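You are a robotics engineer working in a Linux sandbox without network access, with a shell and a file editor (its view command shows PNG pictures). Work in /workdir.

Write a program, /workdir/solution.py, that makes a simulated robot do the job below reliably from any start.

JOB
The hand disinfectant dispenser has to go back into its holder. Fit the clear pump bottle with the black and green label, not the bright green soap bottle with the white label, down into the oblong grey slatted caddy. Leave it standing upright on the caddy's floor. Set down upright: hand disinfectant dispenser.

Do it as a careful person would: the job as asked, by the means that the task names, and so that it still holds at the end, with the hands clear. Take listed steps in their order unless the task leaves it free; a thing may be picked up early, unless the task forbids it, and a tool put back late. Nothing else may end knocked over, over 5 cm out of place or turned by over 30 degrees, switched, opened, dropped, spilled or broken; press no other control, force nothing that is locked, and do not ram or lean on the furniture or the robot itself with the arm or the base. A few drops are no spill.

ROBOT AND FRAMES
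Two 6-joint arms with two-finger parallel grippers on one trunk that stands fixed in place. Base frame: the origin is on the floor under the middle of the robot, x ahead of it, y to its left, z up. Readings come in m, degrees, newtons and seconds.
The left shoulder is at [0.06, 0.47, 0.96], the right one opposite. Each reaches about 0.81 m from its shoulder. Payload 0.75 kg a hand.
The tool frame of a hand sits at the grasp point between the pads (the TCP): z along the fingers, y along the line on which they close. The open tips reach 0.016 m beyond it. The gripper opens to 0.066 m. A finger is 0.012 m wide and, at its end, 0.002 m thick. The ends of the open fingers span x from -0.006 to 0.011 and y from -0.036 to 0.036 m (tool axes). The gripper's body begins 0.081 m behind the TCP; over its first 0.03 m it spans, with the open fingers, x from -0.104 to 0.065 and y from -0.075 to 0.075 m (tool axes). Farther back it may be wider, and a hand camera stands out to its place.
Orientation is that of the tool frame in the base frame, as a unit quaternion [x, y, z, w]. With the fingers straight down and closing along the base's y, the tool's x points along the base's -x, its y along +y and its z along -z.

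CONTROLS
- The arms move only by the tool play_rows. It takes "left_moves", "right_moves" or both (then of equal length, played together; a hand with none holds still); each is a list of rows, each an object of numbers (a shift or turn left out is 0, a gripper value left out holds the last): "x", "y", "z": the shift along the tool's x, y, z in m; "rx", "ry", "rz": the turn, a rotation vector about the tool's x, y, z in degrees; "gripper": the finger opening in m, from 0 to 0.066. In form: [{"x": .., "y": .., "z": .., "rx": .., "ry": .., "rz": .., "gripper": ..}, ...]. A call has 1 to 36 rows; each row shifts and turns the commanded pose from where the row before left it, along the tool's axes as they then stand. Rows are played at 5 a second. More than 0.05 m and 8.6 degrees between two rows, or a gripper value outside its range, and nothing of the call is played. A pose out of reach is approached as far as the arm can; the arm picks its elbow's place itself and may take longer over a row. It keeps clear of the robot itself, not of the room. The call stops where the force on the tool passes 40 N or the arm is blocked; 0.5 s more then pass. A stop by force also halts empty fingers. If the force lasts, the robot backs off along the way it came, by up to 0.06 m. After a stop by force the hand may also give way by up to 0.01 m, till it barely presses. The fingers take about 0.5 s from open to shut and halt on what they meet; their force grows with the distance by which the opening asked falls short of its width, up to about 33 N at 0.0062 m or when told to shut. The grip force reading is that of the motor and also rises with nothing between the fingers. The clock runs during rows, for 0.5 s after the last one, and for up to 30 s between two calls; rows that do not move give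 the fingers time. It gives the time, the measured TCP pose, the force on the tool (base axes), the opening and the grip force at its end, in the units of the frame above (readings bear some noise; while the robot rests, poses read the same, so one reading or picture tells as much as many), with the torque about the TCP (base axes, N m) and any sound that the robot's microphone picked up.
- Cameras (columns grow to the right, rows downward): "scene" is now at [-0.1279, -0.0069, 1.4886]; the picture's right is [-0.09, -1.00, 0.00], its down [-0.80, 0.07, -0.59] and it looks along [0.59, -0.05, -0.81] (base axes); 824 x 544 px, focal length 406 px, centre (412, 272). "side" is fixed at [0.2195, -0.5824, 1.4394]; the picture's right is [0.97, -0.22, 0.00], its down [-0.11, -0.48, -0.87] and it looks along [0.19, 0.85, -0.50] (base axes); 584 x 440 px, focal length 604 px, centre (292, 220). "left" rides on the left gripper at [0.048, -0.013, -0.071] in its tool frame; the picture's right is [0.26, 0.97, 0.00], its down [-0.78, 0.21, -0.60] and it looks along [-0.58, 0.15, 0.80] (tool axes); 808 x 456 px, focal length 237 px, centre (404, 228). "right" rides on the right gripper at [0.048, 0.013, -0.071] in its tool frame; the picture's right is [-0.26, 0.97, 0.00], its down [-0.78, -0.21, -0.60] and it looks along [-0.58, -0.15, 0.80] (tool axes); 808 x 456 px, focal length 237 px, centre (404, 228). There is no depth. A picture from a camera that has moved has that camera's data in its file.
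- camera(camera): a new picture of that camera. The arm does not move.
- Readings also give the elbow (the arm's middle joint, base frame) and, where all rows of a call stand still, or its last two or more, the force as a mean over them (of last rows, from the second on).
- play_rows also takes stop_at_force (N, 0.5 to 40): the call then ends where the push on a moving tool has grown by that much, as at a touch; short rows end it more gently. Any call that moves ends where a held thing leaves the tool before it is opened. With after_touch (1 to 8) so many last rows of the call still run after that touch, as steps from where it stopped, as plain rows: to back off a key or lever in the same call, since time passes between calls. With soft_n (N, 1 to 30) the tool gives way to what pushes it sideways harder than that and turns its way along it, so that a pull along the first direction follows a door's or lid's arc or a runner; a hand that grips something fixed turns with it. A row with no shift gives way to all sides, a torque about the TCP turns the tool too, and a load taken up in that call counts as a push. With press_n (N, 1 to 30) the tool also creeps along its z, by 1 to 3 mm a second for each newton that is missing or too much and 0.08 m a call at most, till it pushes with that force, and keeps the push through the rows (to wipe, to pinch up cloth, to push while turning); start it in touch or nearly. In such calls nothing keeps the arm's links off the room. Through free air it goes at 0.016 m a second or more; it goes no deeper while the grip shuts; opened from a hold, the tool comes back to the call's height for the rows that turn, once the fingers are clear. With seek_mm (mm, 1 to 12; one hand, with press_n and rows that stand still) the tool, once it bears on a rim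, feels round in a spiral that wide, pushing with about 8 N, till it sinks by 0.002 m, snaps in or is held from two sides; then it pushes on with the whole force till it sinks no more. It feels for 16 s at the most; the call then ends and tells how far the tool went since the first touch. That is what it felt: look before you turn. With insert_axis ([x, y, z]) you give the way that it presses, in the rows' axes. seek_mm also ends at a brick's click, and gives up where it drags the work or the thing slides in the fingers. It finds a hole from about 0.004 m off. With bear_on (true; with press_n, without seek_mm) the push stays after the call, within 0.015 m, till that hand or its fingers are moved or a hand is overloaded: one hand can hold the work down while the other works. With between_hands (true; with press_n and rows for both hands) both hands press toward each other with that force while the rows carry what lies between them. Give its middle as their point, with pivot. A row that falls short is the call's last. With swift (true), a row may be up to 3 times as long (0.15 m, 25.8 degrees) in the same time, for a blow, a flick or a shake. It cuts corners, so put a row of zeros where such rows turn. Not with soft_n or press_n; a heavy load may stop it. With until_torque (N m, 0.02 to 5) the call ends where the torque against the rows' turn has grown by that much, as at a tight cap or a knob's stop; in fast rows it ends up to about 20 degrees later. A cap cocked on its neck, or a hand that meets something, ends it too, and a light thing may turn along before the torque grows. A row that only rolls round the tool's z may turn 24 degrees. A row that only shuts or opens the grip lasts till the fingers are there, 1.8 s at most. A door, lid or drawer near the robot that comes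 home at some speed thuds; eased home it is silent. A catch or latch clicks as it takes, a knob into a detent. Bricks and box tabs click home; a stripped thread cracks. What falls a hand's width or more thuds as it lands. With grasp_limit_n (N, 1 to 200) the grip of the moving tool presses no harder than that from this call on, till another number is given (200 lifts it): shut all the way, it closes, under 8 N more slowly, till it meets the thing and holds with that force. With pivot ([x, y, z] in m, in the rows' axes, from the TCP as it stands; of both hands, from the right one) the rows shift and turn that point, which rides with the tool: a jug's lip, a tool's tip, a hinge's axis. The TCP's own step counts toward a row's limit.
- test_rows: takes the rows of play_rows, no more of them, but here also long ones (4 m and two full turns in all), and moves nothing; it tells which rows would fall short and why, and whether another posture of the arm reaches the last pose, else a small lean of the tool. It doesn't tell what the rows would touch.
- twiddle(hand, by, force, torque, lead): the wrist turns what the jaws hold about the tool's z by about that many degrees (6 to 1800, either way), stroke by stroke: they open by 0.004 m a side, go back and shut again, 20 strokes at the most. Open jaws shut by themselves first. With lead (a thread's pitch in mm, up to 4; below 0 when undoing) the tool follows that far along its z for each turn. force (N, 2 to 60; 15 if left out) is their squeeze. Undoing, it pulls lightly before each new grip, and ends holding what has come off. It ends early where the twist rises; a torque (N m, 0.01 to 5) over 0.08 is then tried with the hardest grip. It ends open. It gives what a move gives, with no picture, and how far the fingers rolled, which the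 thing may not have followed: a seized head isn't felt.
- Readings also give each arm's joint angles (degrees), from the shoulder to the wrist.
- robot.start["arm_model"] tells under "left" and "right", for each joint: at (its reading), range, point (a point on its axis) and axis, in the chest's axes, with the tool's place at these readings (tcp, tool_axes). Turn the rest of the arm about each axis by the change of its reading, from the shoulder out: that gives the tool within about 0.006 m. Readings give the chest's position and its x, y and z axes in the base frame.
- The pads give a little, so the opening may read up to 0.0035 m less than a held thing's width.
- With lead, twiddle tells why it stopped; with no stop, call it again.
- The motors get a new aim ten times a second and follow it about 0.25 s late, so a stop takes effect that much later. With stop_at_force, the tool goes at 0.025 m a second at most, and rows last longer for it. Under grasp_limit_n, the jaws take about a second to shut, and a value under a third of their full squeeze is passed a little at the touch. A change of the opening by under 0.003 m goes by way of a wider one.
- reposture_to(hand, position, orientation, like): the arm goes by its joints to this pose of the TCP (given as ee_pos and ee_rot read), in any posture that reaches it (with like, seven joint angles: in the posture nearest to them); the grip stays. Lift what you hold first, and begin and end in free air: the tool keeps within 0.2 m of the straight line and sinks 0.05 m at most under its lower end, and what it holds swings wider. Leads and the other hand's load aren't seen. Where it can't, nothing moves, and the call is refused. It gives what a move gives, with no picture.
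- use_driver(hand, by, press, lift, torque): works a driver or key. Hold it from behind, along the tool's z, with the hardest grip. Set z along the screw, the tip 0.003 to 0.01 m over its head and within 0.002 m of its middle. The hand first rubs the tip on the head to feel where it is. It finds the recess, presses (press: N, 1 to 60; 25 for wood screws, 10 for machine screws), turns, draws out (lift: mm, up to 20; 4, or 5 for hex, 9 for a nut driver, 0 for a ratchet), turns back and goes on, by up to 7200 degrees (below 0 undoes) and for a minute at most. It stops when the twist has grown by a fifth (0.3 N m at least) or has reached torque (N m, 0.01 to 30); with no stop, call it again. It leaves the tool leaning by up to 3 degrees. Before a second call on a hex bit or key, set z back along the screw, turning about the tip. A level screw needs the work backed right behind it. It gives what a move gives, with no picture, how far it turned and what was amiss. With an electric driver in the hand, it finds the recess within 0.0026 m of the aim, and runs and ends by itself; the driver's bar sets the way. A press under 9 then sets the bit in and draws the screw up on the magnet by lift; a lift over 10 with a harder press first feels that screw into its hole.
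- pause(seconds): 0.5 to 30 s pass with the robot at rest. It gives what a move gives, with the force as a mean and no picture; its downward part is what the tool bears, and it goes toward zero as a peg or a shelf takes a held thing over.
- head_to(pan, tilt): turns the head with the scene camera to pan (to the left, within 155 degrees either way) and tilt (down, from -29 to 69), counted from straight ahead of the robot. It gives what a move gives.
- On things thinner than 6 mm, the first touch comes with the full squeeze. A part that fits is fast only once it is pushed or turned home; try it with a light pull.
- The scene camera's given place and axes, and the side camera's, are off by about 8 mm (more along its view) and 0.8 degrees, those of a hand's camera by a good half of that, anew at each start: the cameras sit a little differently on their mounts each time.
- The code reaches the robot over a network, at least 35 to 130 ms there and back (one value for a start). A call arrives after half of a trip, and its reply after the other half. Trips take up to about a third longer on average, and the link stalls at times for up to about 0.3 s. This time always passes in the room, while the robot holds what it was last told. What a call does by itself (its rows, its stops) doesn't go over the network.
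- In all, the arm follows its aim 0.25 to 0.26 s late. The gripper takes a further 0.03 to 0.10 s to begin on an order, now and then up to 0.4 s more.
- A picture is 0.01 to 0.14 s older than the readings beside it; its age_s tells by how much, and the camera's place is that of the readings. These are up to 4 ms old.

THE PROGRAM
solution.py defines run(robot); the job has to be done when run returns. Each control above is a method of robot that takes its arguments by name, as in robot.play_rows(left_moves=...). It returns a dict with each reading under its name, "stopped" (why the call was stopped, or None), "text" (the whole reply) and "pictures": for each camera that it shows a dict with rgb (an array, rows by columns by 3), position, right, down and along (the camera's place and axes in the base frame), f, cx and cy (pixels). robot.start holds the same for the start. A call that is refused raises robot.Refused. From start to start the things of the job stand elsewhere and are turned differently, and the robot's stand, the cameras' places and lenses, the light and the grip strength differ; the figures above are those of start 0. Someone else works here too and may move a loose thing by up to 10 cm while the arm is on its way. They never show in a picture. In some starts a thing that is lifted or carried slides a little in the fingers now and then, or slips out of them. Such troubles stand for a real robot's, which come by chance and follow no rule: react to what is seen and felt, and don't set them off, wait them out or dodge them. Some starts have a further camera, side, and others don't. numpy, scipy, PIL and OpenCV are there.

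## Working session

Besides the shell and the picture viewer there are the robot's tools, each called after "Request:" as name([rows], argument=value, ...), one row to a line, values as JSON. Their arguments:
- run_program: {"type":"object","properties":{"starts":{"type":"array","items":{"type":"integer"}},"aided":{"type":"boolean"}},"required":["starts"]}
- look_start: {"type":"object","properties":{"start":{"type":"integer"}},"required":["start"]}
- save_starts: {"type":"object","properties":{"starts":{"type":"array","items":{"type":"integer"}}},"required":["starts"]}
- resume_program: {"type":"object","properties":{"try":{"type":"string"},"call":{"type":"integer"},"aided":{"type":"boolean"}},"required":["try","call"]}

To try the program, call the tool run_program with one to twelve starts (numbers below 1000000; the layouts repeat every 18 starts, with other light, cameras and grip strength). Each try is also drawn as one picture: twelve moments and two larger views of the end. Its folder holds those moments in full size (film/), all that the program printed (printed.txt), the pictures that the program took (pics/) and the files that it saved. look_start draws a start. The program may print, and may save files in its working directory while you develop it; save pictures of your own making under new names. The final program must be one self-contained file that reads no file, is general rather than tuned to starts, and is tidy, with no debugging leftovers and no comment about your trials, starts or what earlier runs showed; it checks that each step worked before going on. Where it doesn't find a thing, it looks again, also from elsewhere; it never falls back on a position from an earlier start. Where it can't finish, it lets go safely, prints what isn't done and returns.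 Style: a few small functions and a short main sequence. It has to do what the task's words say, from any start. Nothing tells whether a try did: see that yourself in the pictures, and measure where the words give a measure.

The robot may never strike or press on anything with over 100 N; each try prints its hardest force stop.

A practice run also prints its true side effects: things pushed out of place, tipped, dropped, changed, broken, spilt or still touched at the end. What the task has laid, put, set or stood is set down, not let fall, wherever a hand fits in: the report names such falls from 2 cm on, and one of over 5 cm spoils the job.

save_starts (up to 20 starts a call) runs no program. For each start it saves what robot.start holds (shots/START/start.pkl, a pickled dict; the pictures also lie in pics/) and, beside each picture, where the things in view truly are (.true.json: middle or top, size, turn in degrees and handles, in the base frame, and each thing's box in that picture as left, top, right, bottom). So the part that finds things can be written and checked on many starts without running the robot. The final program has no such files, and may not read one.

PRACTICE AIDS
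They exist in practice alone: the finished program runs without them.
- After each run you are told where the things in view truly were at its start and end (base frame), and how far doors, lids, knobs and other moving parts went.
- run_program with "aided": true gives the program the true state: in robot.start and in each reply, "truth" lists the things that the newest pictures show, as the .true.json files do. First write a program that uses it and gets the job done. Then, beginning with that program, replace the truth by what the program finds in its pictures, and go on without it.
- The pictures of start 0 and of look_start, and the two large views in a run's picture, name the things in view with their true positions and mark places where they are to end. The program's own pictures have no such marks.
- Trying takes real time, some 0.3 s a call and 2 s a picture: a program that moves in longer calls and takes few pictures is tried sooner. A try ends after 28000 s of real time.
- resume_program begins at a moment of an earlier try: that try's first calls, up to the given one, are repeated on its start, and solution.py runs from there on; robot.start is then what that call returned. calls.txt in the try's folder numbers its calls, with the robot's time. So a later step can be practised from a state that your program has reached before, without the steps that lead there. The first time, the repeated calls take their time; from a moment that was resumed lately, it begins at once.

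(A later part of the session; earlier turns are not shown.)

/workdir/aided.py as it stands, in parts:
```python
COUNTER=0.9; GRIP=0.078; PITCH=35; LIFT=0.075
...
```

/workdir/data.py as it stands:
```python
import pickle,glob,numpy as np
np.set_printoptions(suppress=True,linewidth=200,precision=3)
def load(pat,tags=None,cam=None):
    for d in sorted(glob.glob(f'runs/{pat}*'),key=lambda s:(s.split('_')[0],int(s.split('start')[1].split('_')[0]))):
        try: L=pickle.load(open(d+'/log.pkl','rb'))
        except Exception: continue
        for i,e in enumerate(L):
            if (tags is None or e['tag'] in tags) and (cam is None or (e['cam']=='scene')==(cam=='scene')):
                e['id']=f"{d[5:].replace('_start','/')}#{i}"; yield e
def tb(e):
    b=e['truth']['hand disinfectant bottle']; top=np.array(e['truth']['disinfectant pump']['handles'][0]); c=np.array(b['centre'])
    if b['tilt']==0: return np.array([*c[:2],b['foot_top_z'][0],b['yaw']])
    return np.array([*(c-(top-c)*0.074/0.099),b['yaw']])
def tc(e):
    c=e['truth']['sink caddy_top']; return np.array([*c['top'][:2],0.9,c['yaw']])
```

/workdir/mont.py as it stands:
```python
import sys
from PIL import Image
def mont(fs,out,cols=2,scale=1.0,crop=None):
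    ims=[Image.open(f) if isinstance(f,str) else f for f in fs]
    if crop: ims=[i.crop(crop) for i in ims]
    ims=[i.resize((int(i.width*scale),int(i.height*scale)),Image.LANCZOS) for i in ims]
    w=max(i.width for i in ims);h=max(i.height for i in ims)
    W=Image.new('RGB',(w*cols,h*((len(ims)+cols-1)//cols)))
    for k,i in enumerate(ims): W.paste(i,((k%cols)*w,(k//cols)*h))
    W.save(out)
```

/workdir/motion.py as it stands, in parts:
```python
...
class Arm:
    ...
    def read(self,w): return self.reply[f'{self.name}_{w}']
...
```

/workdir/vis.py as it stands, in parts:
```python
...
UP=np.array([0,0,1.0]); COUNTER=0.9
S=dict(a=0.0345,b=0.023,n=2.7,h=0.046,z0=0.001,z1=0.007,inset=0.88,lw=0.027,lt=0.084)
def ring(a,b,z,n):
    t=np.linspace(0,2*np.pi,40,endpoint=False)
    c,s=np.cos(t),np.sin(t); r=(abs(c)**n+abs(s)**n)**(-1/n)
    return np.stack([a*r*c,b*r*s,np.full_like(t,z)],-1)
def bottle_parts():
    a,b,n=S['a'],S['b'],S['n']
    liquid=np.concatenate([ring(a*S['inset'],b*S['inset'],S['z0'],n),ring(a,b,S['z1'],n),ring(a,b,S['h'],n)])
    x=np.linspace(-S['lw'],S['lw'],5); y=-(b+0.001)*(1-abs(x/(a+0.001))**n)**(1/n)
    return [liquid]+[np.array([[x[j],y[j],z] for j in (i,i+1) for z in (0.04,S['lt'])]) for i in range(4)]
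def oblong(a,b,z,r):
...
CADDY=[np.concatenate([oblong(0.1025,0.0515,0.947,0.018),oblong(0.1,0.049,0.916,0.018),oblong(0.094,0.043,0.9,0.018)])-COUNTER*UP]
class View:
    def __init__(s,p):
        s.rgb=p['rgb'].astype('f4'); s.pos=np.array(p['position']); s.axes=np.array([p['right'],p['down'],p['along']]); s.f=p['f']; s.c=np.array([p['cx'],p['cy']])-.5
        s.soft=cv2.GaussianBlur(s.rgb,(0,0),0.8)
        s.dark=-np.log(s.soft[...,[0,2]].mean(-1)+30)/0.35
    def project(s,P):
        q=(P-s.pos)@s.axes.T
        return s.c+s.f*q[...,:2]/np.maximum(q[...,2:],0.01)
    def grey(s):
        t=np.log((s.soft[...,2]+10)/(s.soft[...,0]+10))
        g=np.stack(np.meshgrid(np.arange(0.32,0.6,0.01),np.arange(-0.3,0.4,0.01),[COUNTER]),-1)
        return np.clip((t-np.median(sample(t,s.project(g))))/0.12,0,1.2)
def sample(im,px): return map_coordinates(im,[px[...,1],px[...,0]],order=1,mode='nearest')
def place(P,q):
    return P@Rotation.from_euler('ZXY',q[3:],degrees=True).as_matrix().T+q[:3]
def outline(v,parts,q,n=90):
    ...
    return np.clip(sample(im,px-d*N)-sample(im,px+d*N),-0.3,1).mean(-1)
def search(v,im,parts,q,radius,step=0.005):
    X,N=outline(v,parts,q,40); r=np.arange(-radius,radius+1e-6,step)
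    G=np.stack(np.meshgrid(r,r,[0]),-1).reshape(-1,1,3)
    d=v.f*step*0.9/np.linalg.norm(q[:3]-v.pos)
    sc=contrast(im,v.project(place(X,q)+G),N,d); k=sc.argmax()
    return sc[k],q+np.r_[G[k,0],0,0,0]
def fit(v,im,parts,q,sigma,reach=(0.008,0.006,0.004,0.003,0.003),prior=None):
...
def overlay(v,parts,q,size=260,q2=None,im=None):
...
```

View /tmp/a.png

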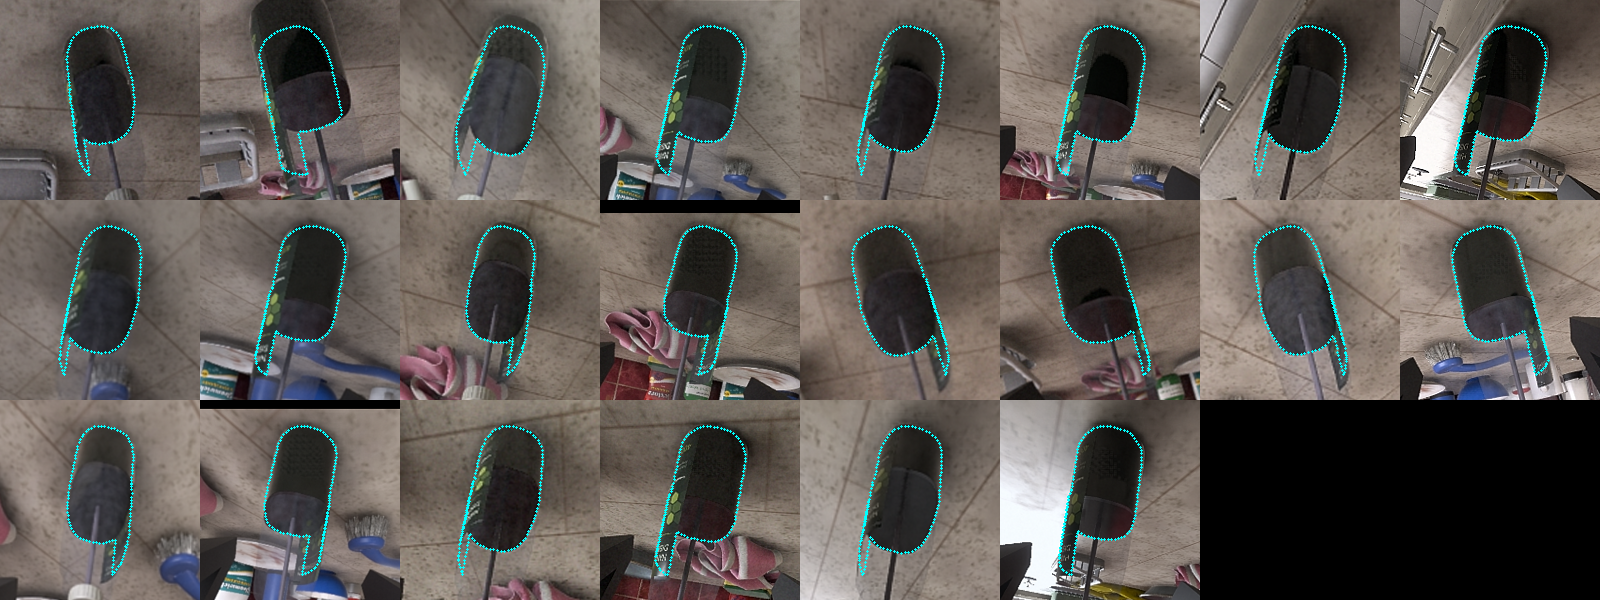

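```bash
cd /workdir; python3 - <<'E'
s=open('vis.py').read()
s=s.replace("lw=0.027,lt=0.084)","lw=0.027,lw2=0.027,lt=0.084,lo=0.001)")
s=s.replace("np.linspace(-S['lw'],S['lw'],5); y=-(b+0.001)*(1-abs(x/(a+0.001))**n)**(1/n)","np.linspace(-S['lw'],S['lw2'],5); y=-(b+S['lo'])*(1-abs(x/(a+S['lo']))**n)**(1/n)")
s=s.replace("""        s.dark=-np.log(s.soft[...,[0,2]].mean(-1)+30)/0.35
""","""    def dark(s,near,r=0.07):
        g=s.soft[...,[0,2]].mean(-1); lit=np.median(sample(g,s.project(ring(r,r,0,2)+near[:3])))
        return -np.log(np.maximum(g/lit,0.33)+0.25)/0.35
""")
s=s.replace("np.meshgrid(r,r,[0])","np.meshgrid(r,r,zs)").replace("radius,step=0.005)","radius,step=0.005,zs=[0])")
open('vis.py','w').write(s)
E
cat > t3.py <<'E'
from data import *; from mont import *; from vis import *
E=[e for e in load('003',['pre','above','survey']) if e['id'][-2:] in('#0','#1','#2') and '/3#' not in e['id']]
B=bottle_parts(); D=[]
for e in E:
    v=View(e['pic']); t=np.r_[tb(e),0,0]; im=v.dark(t); sg=[.03,.03,.008,2,2,2] if e['cam']!='scene' else [.03,.03,0,1,0,0]
    s0,q=search(v,im,B,t,0.05); D.append([v,im,t,sg,q])
def total(refit):
    B=bottle_parts(); tot=[]
    for d in D:
        v,im,t,sg,q=d
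        sc,q=fit(v,im,B,q,sg,prior=t,**({} if refit else dict(reach=(0.003,))))
        if refit: d[4]=q
        X,N=outline(v,B,q,120); px=v.project(place(X,q))
        tot.append(np.sum(np.clip(sample(im,px-N)-sample(im,px+N),-.3,1)-0.15)/120)
    return np.mean(tot)
steps=dict(a=.001,b=.0007,n=.15,h=.0015,z0=.0015,z1=.002,inset=.04,lw=.002,lw2=.002,lt=.003,lo=.0007)
for it in range(4):
    total(True); best=total(False)
    for k,st in steps.items():
        for sg in (1,-1):
            S[k]+=sg*st; t=total(False)
            if t>best: best=t; break
            S[k]-=sg*st
    print(round(best,4),{k:round(x,4) for k,x in S.items()},flush=True)
for tag in ('survey','above','pre'):
    print(tag,[round(1000*(np.linalg.norm(d[4][:3]-d[0].pos)-np.linalg.norm(d[2][:3]-d[0].pos))) for e,d in zip(E,D) if e['tag']==tag])
E
time python3 t3.py
python3 -c "
from mont import *
mont([f'shots/{s}/pics/000_{h}.png' for s in (0,1,2) for h in ('left','right')],'/tmp/a.png',2,2.5,(250,120,560,260))"
```

```text
0.6815 {'a': 0.0355, 'b': 0.0223, 'n': 2.7, 'h': 0.0475, 'z0': -0.0005, 'z1': 0.007, 'inset': 0.92, 'lw': 0.027, 'lw2': 0.027, 'lt': 0.087, 'lo': 0.001}
0.7345 {'a': 0.0345, 'b': 0.0223, 'n': 2.85, 'h': 0.0475, 'z0': -0.0005, 'z1': 0.009, 'inset': 0.92, 'lw': 0.027, 'lw2': 0.027, 'lt': 0.09, 'lo': 0.001}
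0.7595 {'a': 0.0345, 'b': 0.0223, 'n': 2.85, 'h': 0.0475, 'z0': -0.0005, 'z1': 0.011, 'inset': 0.92, 'lw': 0.027, 'lw2': 0.027, 'lt': 0.093, 'lo': 0.001}
0.7549 {'a': 0.0345, 'b': 0.0223, 'n': 2.7, 'h': 0.0475, 'z0': -0.0005, 'z1': 0.013, 'inset': 0.96, 'lw': 0.027, 'lw2': 0.025, 'lt': 0.096, 'lo': 0.001}
survey [-2, -4, 6, -3, 11, 8, -2, 5, -6, 3, 2]
above [-10, -8, -2, -14, -5, -13, -9, -12, -12, -3, -12]
pre [-10, -4, 0, -12, 10, -9, 2, -11, -11, 6, -7]
real	1m5.899s
user	1m5.349s
sys	0m0.562s
```

View /tmp/a.png

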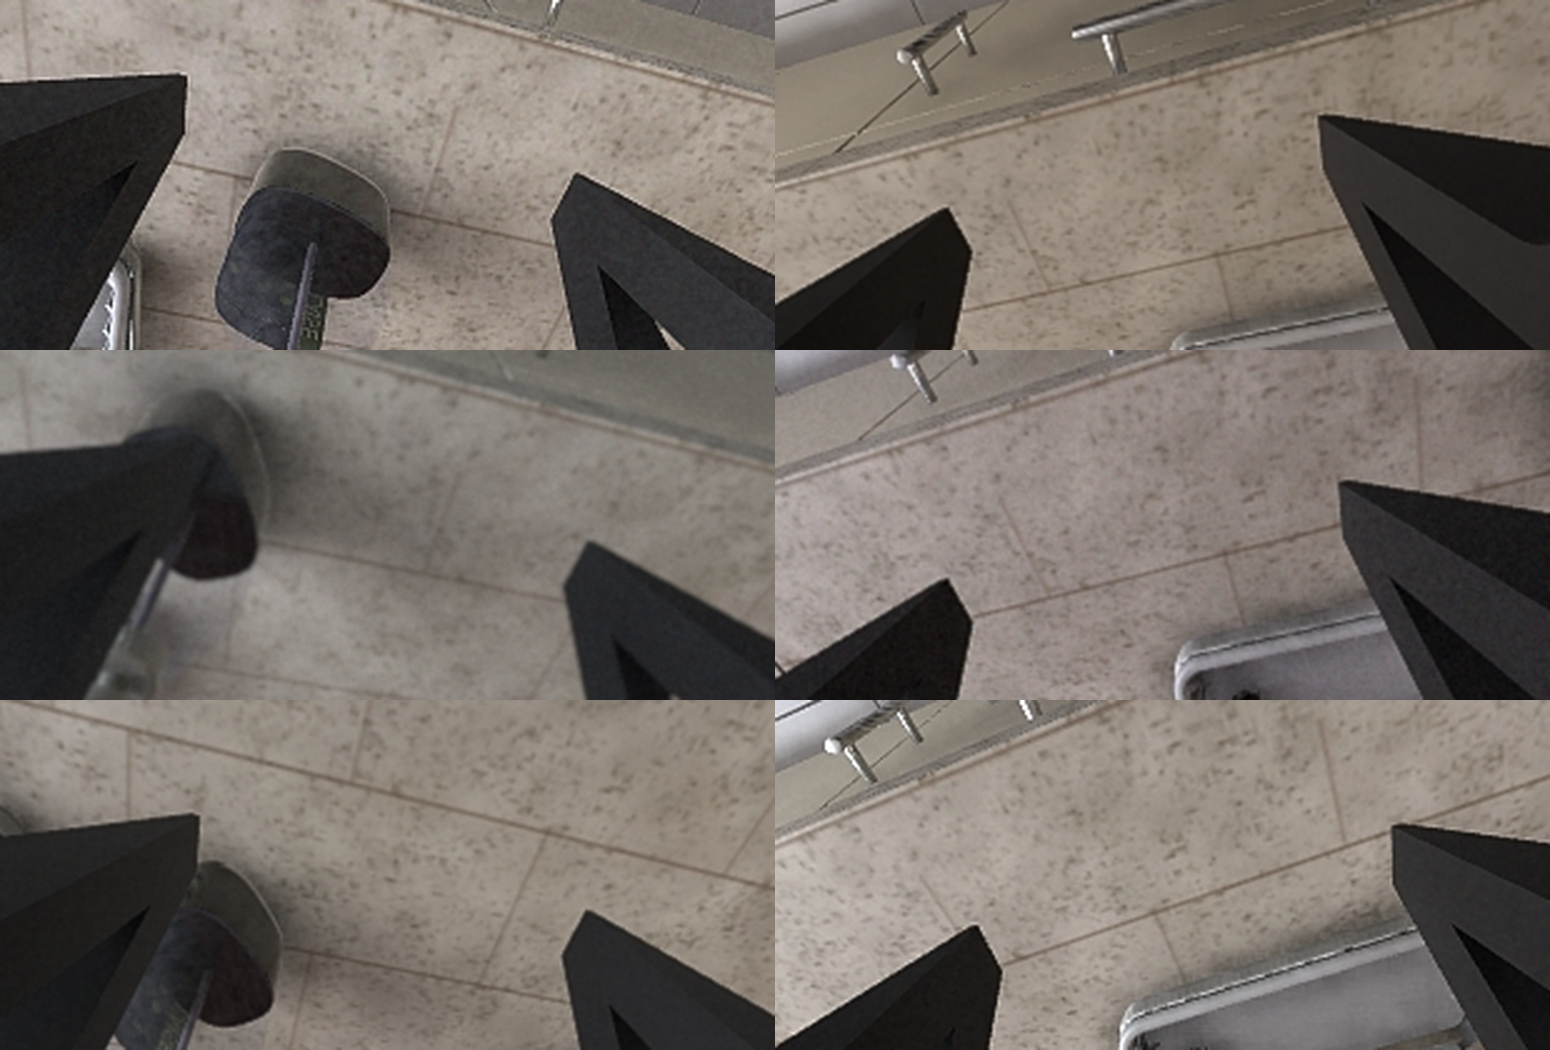

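```bash
cd /workdir; sed -i "s/^S=dict.*/S=dict(a=0.035,b=0.023,n=2.8,h=0.048,z0=0.0,z1=0.01,inset=0.92,lw=0.027,lw2=0.027,lt=0.096,lo=0.001)/" vis.py
cat > t4.py <<'E'
from data import *; from mont import *; from vis import *
F=dict(x0=0.011,x1=0.0,t=0.002,x2=-0.009,x3=0.011,y4=0.012,x6=0.011,yi=0.033)
def fingers():
    y=F['yi']
    one=np.array([[F['x0'],y,.016],[F['x1'],y,.016],[F['x0'],y+F['t'],.016],[F['x2'],y,-.012],[F['x3'],y,-.012],[F['x6'],y+F['y4'],-.012]])
    return [one,one*[1,-1,1]]
D=[]
for s in range(18):
    d=pickle.load(open(f'shots/{s}/start.pkl','rb'))
    for h in ('left','right'):
        v=View(d['pictures'][h]); R=Rotation.from_quat(d[h+'_ee_rot']).as_matrix()
        im=v.dark(np.array([v.pos[0]+0.15,v.pos[1],0.9]))
        v.pos=R.T@(v.pos-d[h+'_ee_pos']); v.axes=v.axes@R
        sc,q=search(v,im,fingers(),np.zeros(6),0.014,0.002,np.arange(-.009,.01,.003))
        D.append([v,im,q,h])
print(D[0][0].pos,D[5][0].pos)
def total(refit):
    B=fingers(); tot=[]
    for d in D:
        v,im,q,h=d
        sc,q=fit(v,im,B,q,[.004,.004,.004,0,0,0],prior=np.zeros(6),reach=(0.003,0.002,0.0015) if refit else (0.0015,))
        if refit: d[2]=q
        X,N=outline(v,B,q,120); px=v.project(place(X,q))
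        tot.append(np.mean((sample(im,px-N)-sample(im,px+N))[X[:,2]>-.0119]))
    return np.mean(tot)
for it in range(6):
    total(True); best=total(False); st=0.001 if it<3 else 0.0004
    for k in ('x1','t','x2','x3','y4'):
        for sg in (1,-1):
            F[k]+=sg*st; t=total(False)
            if t>best: best=t; break
            F[k]-=sg*st
    print(round(best,4),{k:round(x,4) for k,x in F.items()},flush=True)
for h in ('left','right'):
    Q=np.array([d[2][:3] for d in D if d[3]==h])*1000; print(h,Q.mean(0),Q.std(0))
mont([overlay(d[0],fingers(),d[2],400).crop((0,120,400,280)) for d in D[:16]],'/tmp/a.png',4)
E
cat > t5.py <<'E'
from data import *; from mont import *; from vis import *
import time
B=bottle_parts(); ims=[]
def find_bottle(v):
    im=v.dark(np.array([0.45,0.1,0.9]),0.13)
    found=[search(v,im,B,np.array([x,y,COUNTER,yaw,0,0]),0.12,0.008) for x in (0.34,0.58) for y in (-0.3,-0.06,0.18,0.42) for yaw in range(0,360,60)]
    q=max(found,key=lambda f:f[0])[1]
    second=max(f[0] for f in found if np.linalg.norm(f[1][:2]-q[:2])>0.08)
    im=v.dark(q); fits=[]
    for yaw in range(0,360,30):
        q[3]=yaw; fits.append(fit(v,im,B,search(v,im,B,q,0.03)[1],[.02,.02,0,40,0,0]))
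    fits.sort(key=lambda f:-f[0])
    other=max(f[0] for f in fits if abs((f[1][3]-fits[0][1][3]+180)%360-180)>25)
    return *fits[0],(round(max(f[0] for f in found),2),round(second,2),round(other,2))
def find_caddy(v):
    im=v.grey()
    found=[search(v,im,CADDY,np.array([x,y,COUNTER,yaw,0,0]),0.12,0.008) for x in (0.38,0.58) for y in (-0.3,-0.06,0.18) for yaw in (-110,-90,-70)]
    s,q=max(found,key=lambda f:f[0]); second=max(f[0] for f in found if np.linalg.norm(f[1][:2]-q[:2])>0.08)
    return *fit(v,im,CADDY,q,[.02,.02,0,15,0,0]),(round(s,2),round(second,2))
for e in load('003',['survey']):
    if not e['id'].endswith('#0'): continue
    v=View(e['pic']); t0=time.time(); sc,q,x=find_bottle(v); s2,c,x2=find_caddy(v)
    print(e['id'],((q[:2]-tb(e)[:2])*1000).round(1),((q[3]-tb(e)[3]+180)%360-180).round(1),round(sc,2),np.array(x),'caddy',((c[:2]-tc(e)[:2])*1000).round(1),(c[3]+90).round(1),round(s2,2),np.array(x2),round(time.time()-t0,1))
    ims+=[overlay(v,B,q,200),overlay(v,CADDY,c,200),overlay(v,CADDY,c,200,im=v.grey())]
mont(ims,'/tmp/b.png',9,0.9)
E
python3 t4.py & python3 t5.py > /tmp/o5; wait; cat /tmp/o5
```

```text
[ 0.048 -0.013 -0.07 ] [ 0.048  0.014 -0.07 ]
0.7602 {'x0': 0.011, 'x1': -0.001, 't': 0.001, 'x2': -0.008, 'x3': 0.011, 'y4': 0.011, 'x6': 0.011, 'yi': 0.033}
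0.7921 {'x0': 0.011, 'x1': -0.002, 't': 0.0, 'x2': -0.008, 'x3': 0.011, 'y4': 0.01, 'x6': 0.011, 'yi': 0.033}
0.7961 {'x0': 0.011, 'x1': -0.002, 't': 0.0, 'x2': -0.008, 'x3': 0.011, 'y4': 0.009, 'x6': 0.011, 'yi': 0.033}
0.7995 {'x0': 0.011, 'x1': -0.002, 't': -0.0004, 'x2': -0.008, 'x3': 0.011, 'y4': 0.0086, 'x6': 0.011, 'yi': 0.033}
0.8003 {'x0': 0.011, 'x1': -0.002, 't': -0.0004, 'x2': -0.0076, 'x3': 0.011, 'y4': 0.0082, 'x6': 0.011, 'yi': 0.033}
0.8048 {'x0': 0.011, 'x1': -0.0016, 't': -0.0004, 'x2': -0.0076, 'x3': 0.011, 'y4': 0.0078, 'x6': 0.011, 'yi': 0.033}
left [ 1.546 -0.195 -0.465] [2.664 3.14  3.88 ]
right [ 1.341 -0.911 -2.378] [3.559 3.208 3.886]
003/1#0 [-3.7 -8.3] -8.8 0.79 [0.78 0.5  0.69] caddy [ -7.6 -11.5] -0.4 0.58 [0.74 0.28] 1.1
003/2#0 [-7.  -0.7] -10.2 0.91 [0.8  0.53 0.74] caddy [-10.3  -0.9] -0.0 0.71 [0.86 0.29] 1.1
003/3#0 [ -7.5 -12.9] -11.0 0.9 [0.81 0.44 0.74] caddy [-10.7 -13.7] -0.4 0.71 [0.85 0.31] 1.1
003/5#0 [10.4 -0.7] 3.7 0.84 [0.79 0.63 0.57] caddy [  1.5 -10.8] -1.5 0.68 [0.84 0.3 ] 1.1
003/6#0 [-2.2 -9.9] 1.6 0.96 [0.91 0.58 0.73] caddy [ -0.5 -14.4] 0.0 0.72 [0.85 0.3 ] 1.1
003/7#0 [16.2 -1.8] -5.2 0.78 [0.68 0.52 0.66] caddy [14.  -7.6] -0.1 0.68 [0.86 0.29] 1.2
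003/8#0 [11.2 -4.7] 1.9 0.86 [0.85 0.51 0.67] caddy [ 7.7 -7.6] -0.2 0.68 [0.83 0.26] 1.2
003/9#0 [ -2. -11.] -3.8 0.87 [0.92 0.53 0.73] caddy [ -9.  -12.8] -0.8 0.65 [0.86 0.29] 1.2
003/12#0 [5.6 6.2] -2.0 0.93 [0.92 0.44 0.65] caddy [2.1 9.5] 0.1 0.6 [0.72 0.36] 1.1
003/15#0 [-6.8 -5.3] -8.5 0.72 [0.72 0.59 0.62] caddy [-7.  -6.7] 0.8 0.72 [0.86 0.28] 1.2
003/16#0 [3.1 2.4] 8.6 0.82 [0.74 0.47 0.64] caddy [-2.6 -3.3] -1.4 0.7 [0.88 0.31] 1.0
003/17#0 [ 0.4 12.1] -4.4 0.96 [0.79 0.51 0.58] caddy [ 1.7 -0.6] 0.2 0.65 [0.8  0.43] 1.0
```

View /tmp/a.png

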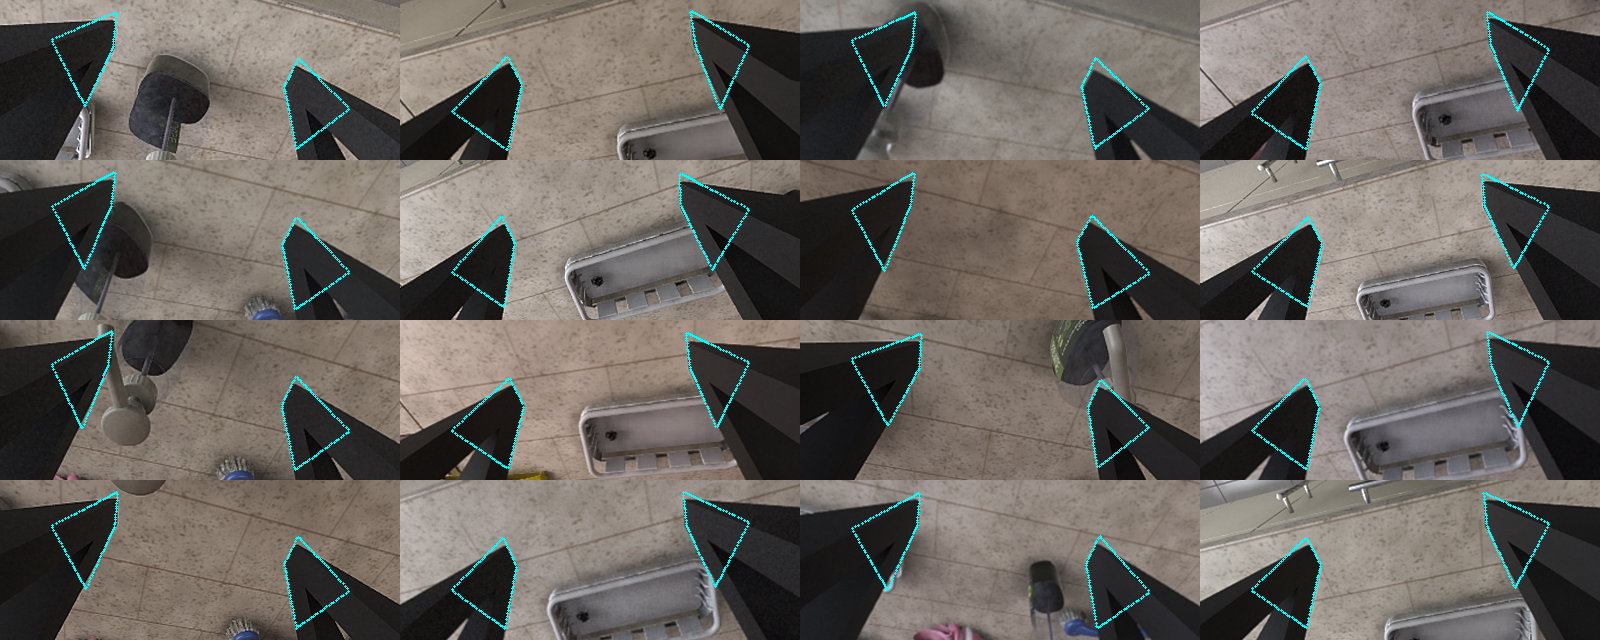

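View /tmp/b.png

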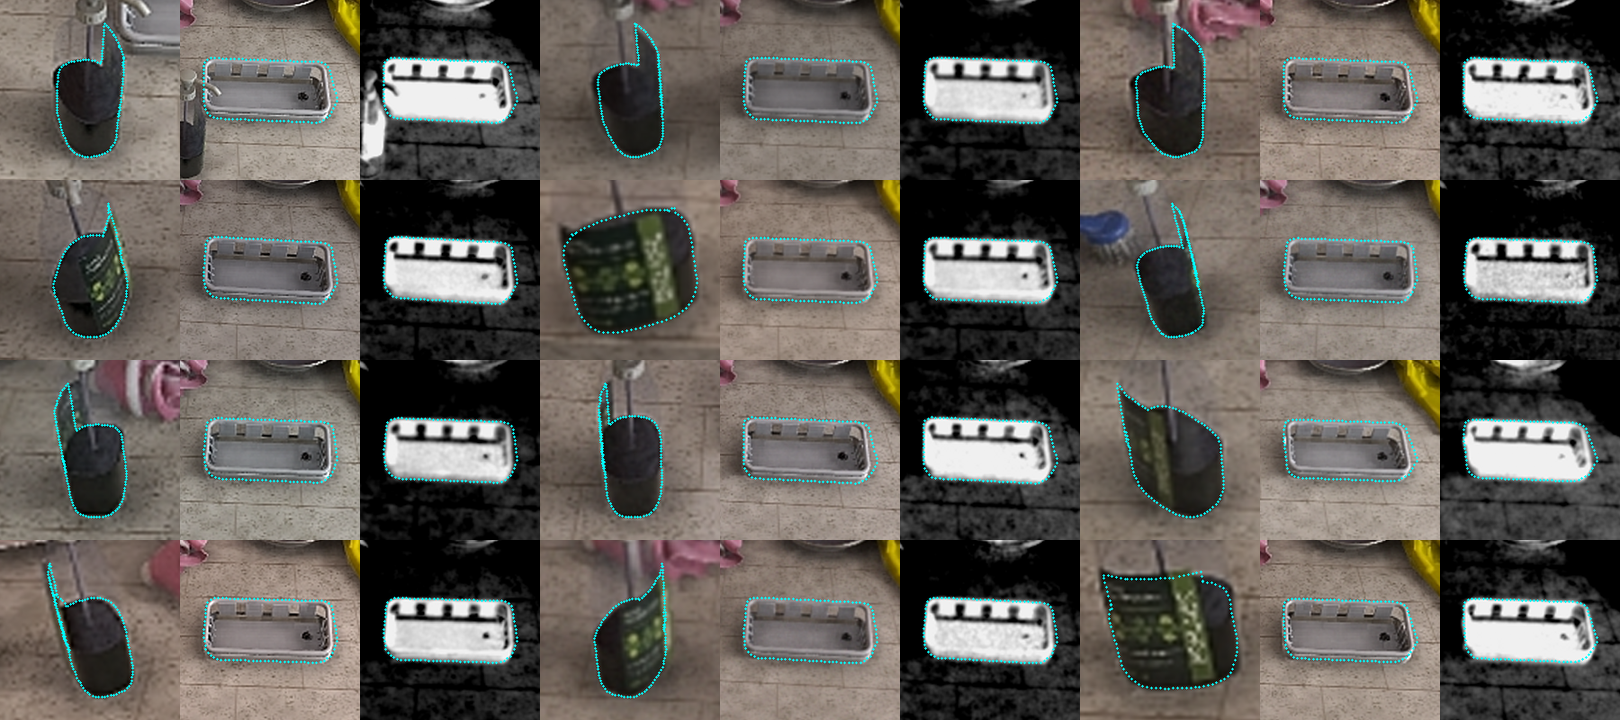

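```bash
cd /workdir; python3 - <<'E'
s=open('vis.py').read()
import re
s=re.sub(r"S=dict.*","S=dict(a=0.035,b=0.023,n=2.8,h=0.048,z0=0.0,z1=0.01,inset=0.92,lw=0.032,lw2=0.018,lt=0.093,lo=0.001,tp=0.97)",s)
s=s.replace("[[x[j],y[j],z] for j in (i,i+1) for z in (0.04,S['lt'])]","[[x[j]*k,y[j]*k,z] for j in (i,i+1) for z,k in ((0.04,1),(S['lt'],S['tp']))]")
open('vis.py','w').write(s)
s=open('t3.py').read()
s=s.replace("steps=dict(a=.001,b=.0007,","steps=dict(tp=.02,a=.0007,b=.0005,").replace("range(4)","range(5)")
open('t3.py','w').write(s)
s=open('t4.py').read()
s=re.sub(r"F=dict.*","F=dict(x0=0.009,x1=-0.002,t=0.001,x2=-0.008,x3=0.013,y4=0.012,x6=0.015,yi=0.033)",s).replace("('x1','t','x2','x3','y4')","('x1','x2','x6','y4')")
open('t4.py','w').write(s)
E
python3 t4.py >/tmp/o4 & python3 t3.py; wait; cat /tmp/o4
```

```text
0.8388 {'a': 0.035, 'b': 0.023, 'n': 2.8, 'h': 0.048, 'z0': -0.0015, 'z1': 0.012, 'inset': 0.92, 'lw': 0.032, 'lw2': 0.018, 'lt': 0.096, 'lo': 0.0003, 'tp': 0.97}
0.8441 {'a': 0.0343, 'b': 0.023, 'n': 2.8, 'h': 0.048, 'z0': -0.0015, 'z1': 0.014, 'inset': 0.92, 'lw': 0.032, 'lw2': 0.018, 'lt': 0.096, 'lo': 0.0003, 'tp': 0.97}
0.8477 {'a': 0.0343, 'b': 0.023, 'n': 2.8, 'h': 0.048, 'z0': -0.0015, 'z1': 0.016, 'inset': 0.92, 'lw': 0.032, 'lw2': 0.018, 'lt': 0.096, 'lo': 0.0003, 'tp': 0.97}
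0.8481 {'a': 0.0343, 'b': 0.023, 'n': 2.8, 'h': 0.048, 'z0': -0.0015, 'z1': 0.018, 'inset': 0.92, 'lw': 0.032, 'lw2': 0.018, 'lt': 0.096, 'lo': 0.0003, 'tp': 0.97}
0.85 {'a': 0.0343, 'b': 0.023, 'n': 2.8, 'h': 0.048, 'z0': -0.0015, 'z1': 0.02, 'inset': 0.92, 'lw': 0.032, 'lw2': 0.018, 'lt': 0.096, 'lo': 0.0003, 'tp': 0.97}
survey [-2, -4, 6, -3, 11, 8, -2, 5, -5, 3, 4]
above [-7, -6, 1, -11, -3, -10, -7, -9, -10, 0, -9]
pre [-8, 1, 1, -9, 7, -5, 5, -7, -6, 7, -4]
[ 0.048 -0.013 -0.07 ] [ 0.048  0.014 -0.07 ]
1.4375 {'x0': 0.009, 'x1': -0.001, 't': 0.001, 'x2': -0.007, 'x3': 0.013, 'y4': 0.012, 'x6': 0.015, 'yi': 0.033}
1.4387 {'x0': 0.009, 'x1': -0.001, 't': 0.001, 'x2': -0.007, 'x3': 0.013, 'y4': 0.012, 'x6': 0.015, 'yi': 0.033}
1.4386 {'x0': 0.009, 'x1': -0.001, 't': 0.001, 'x2': -0.007, 'x3': 0.013, 'y4': 0.012, 'x6': 0.015, 'yi': 0.033}
1.457 {'x0': 0.009, 'x1': -0.001, 't': 0.001, 'x2': -0.0066, 'x3': 0.013, 'y4': 0.0124, 'x6': 0.015, 'yi': 0.033}
1.4569 {'x0': 0.009, 'x1': -0.001, 't': 0.001, 'x2': -0.0066, 'x3': 0.013, 'y4': 0.0124, 'x6': 0.015, 'yi': 0.033}
1.4568 {'x0': 0.009, 'x1': -0.001, 't': 0.001, 'x2': -0.0066, 'x3': 0.013, 'y4': 0.0124, 'x6': 0.015, 'yi': 0.033}
left [ 0.584 -0.289 -0.484] [2.592 3.141 3.772]
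right [ 0.378 -0.841 -2.3  ] [3.527 3.195 3.777]
```

View /tmp/a.png

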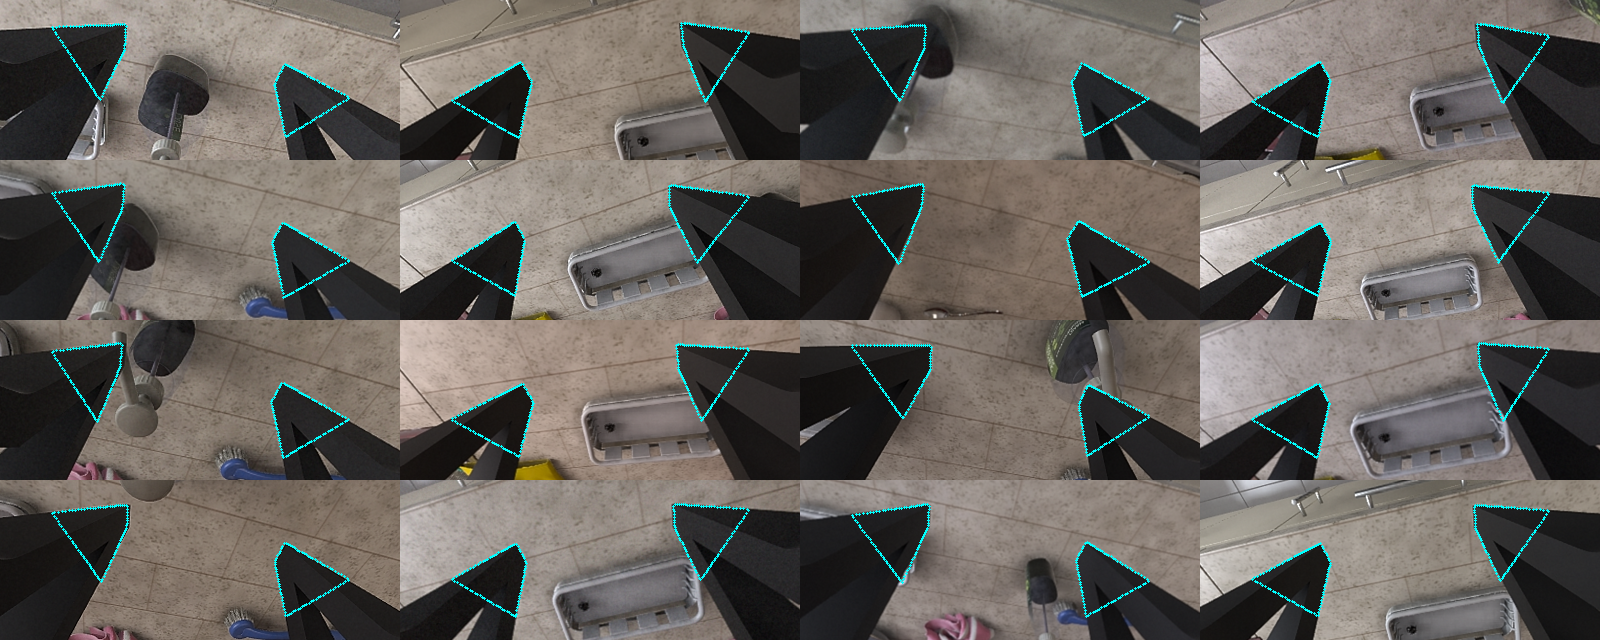

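```bash
cd /workdir; sed -i "s/^S=dict.*/S=dict(a=0.0345,b=0.023,n=2.8,h=0.048,z0=-0.001,z1=0.016,inset=0.92,lw=0.032,lw2=0.018,lt=0.096,lo=0.0005,tp=0.97)/" vis.py
python3 - <<'E'
s=open('t5.py').read()
s=s[:s.index("for e in load")]+'''
for e in load('003',['survey','over','half','down'],'scene'):
    if e['id'].split('/')[1].split('#')[0] in ('2','3','5'): continue
    v=View(e['pic']); t=np.r_[tb(e),0,0]
    if e['id'].endswith('#0'):
        s2,c,x2=find_caddy(v); bias=c[:2]-tc(e)[:2]; print('\\n',e['id'],end=' ')
    if e['tag']=='survey':
        sc,q,x=find_bottle(v)
        if t[2]>0.905: sc,q=fit(v,v.dark(q),B,q+[-.007,0,0.007,0,0,0],[.02,.02,0,40,0,0])
    else:
        im=v.dark(t); s0,q=search(v,im,B,t,0.04); sc,q=fit(v,im,B,q,[.02,.02,0,4,2,2])
    s2,c2=fit(v,v.grey(),CADDY,search(v,v.grey(),CADDY,c,0.03)[1],[.02,.02,0,15,0,0])
    print('|',e['tag'],((q[:2]-t[:2]-bias)*1000).round(),((q[3]-t[3]+180)%360-180).round(),round(sc,2),*(('c',((c2[:2]-tc(e)[:2]-bias)*1000).round(),round(s2,2)) if e['tag'] in('over','survey') and t[2]>.905 else ()),end=' ')
    if not e['id'].endswith('#0'): ims.append(overlay(v,B,q,200))
mont(ims,'/tmp/b.png',8,0.9)
'''
open('t6.py','w').write(s)
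E
python3 t6.py
```

```text
 003/1#0 | survey [5. 4.] -0.0 0.85 | over [4. 3.] 2.0 0.74 c [-1.  0.] 0.47 | half [7. 2.] 1.0 0.77 | down [4. 3.] 1.0 0.72 | survey [4. 2.] -0.0 0.93 c [-0.  0.] 0.51 
 003/6#0 | survey [-2.  5.] 1.0 0.99 | over [5. 1.] -1.0 0.79 c [-0.  0.] 0.58 | half [5. 0.] 0.0 0.79 | down [2. 2.] -1.0 0.72 | survey [ 5. 10.] 66.0 0.69 c [1. 0.] 0.66 
 003/7#0 | survey [3. 6.] -0.0 0.79 | over [2. 0.] -0.0 0.75 c [-1. -1.] 0.57 | half [ 5. -0.] 1.0 0.8 | down [-7. -2.] -0.0 0.63 | survey [3. 1.] 10.0 0.83 c [-0. -0.] 0.59 
 003/8#0 | survey [5. 3.] -3.0 0.91 | over [6. 2.] -2.0 0.66 c [-0. -0.] 0.53 | half [6. 3.] -2.0 0.75 | down [4. 3.] -1.0 0.64 | survey [4. 3.] -2.0 0.89 c [-0. -0.] 0.57 
 003/9#0 | survey [7. 3.] -1.0 0.94 | over [4. 2.] -1.0 0.84 c [0. 0.] 0.53 | half [4. 1.] -1.0 0.91 | down [6. 3.] -0.0 0.75 | survey [5. 3.] -0.0 0.84 c [0. 1.] 0.56 
 003/12#0 | survey [ 4. -3.] 0.0 0.91 | over [ 5. -3.] 0.0 0.84 c [-0. -3.] 0.51 | half [ 4. -2.] 1.0 0.9 | down [ 1. -1.] 0.0 0.83 | survey [ 1. -0.] 0.0 0.91 c [-0.  0.] 0.51 
 003/15#0 | survey [1. 4.] -0.0 0.78 | over [7. 2.] -1.0 0.71 c [-0. -0.] 0.56 | half [8. 2.] -1.0 0.78 | down [3. 1.] 0.0 0.74 | survey [4. 3.] 5.0 0.96 c [ 0. -0.] 0.62 
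 003/16#0 | survey [6. 6.] 8.0 0.89 | over [ 5. -0.] -1.0 0.72 c [-0.  0.] 0.59 | half [6. 0.] -2.0 0.75 | down [1. 2.] -1.0 0.65 | survey [6. 9.] 54.0 0.74 c [-1.  0.] 0.59 
 003/17#0 | survey [-0. 13.] 5.0 0.99 | over [21. 31.] -4.0 0.37 c [-1. -1.] 0.56 | half [ 9. 31.] -2.0 0.34 | down [44. -3.] 6.0 0.45 | survey [0. 7.] -3.0 0.84 | over [ 4. -1.] 1.0 0.69 c [-3.  0.] 0.47 | half [ 3. -1.] 1.0 0.77 | down [2. 0.] 0.0 0.74 | survey [ 3. -0.] -1.0 0.95 c [-2.  0.] 0.53 
```

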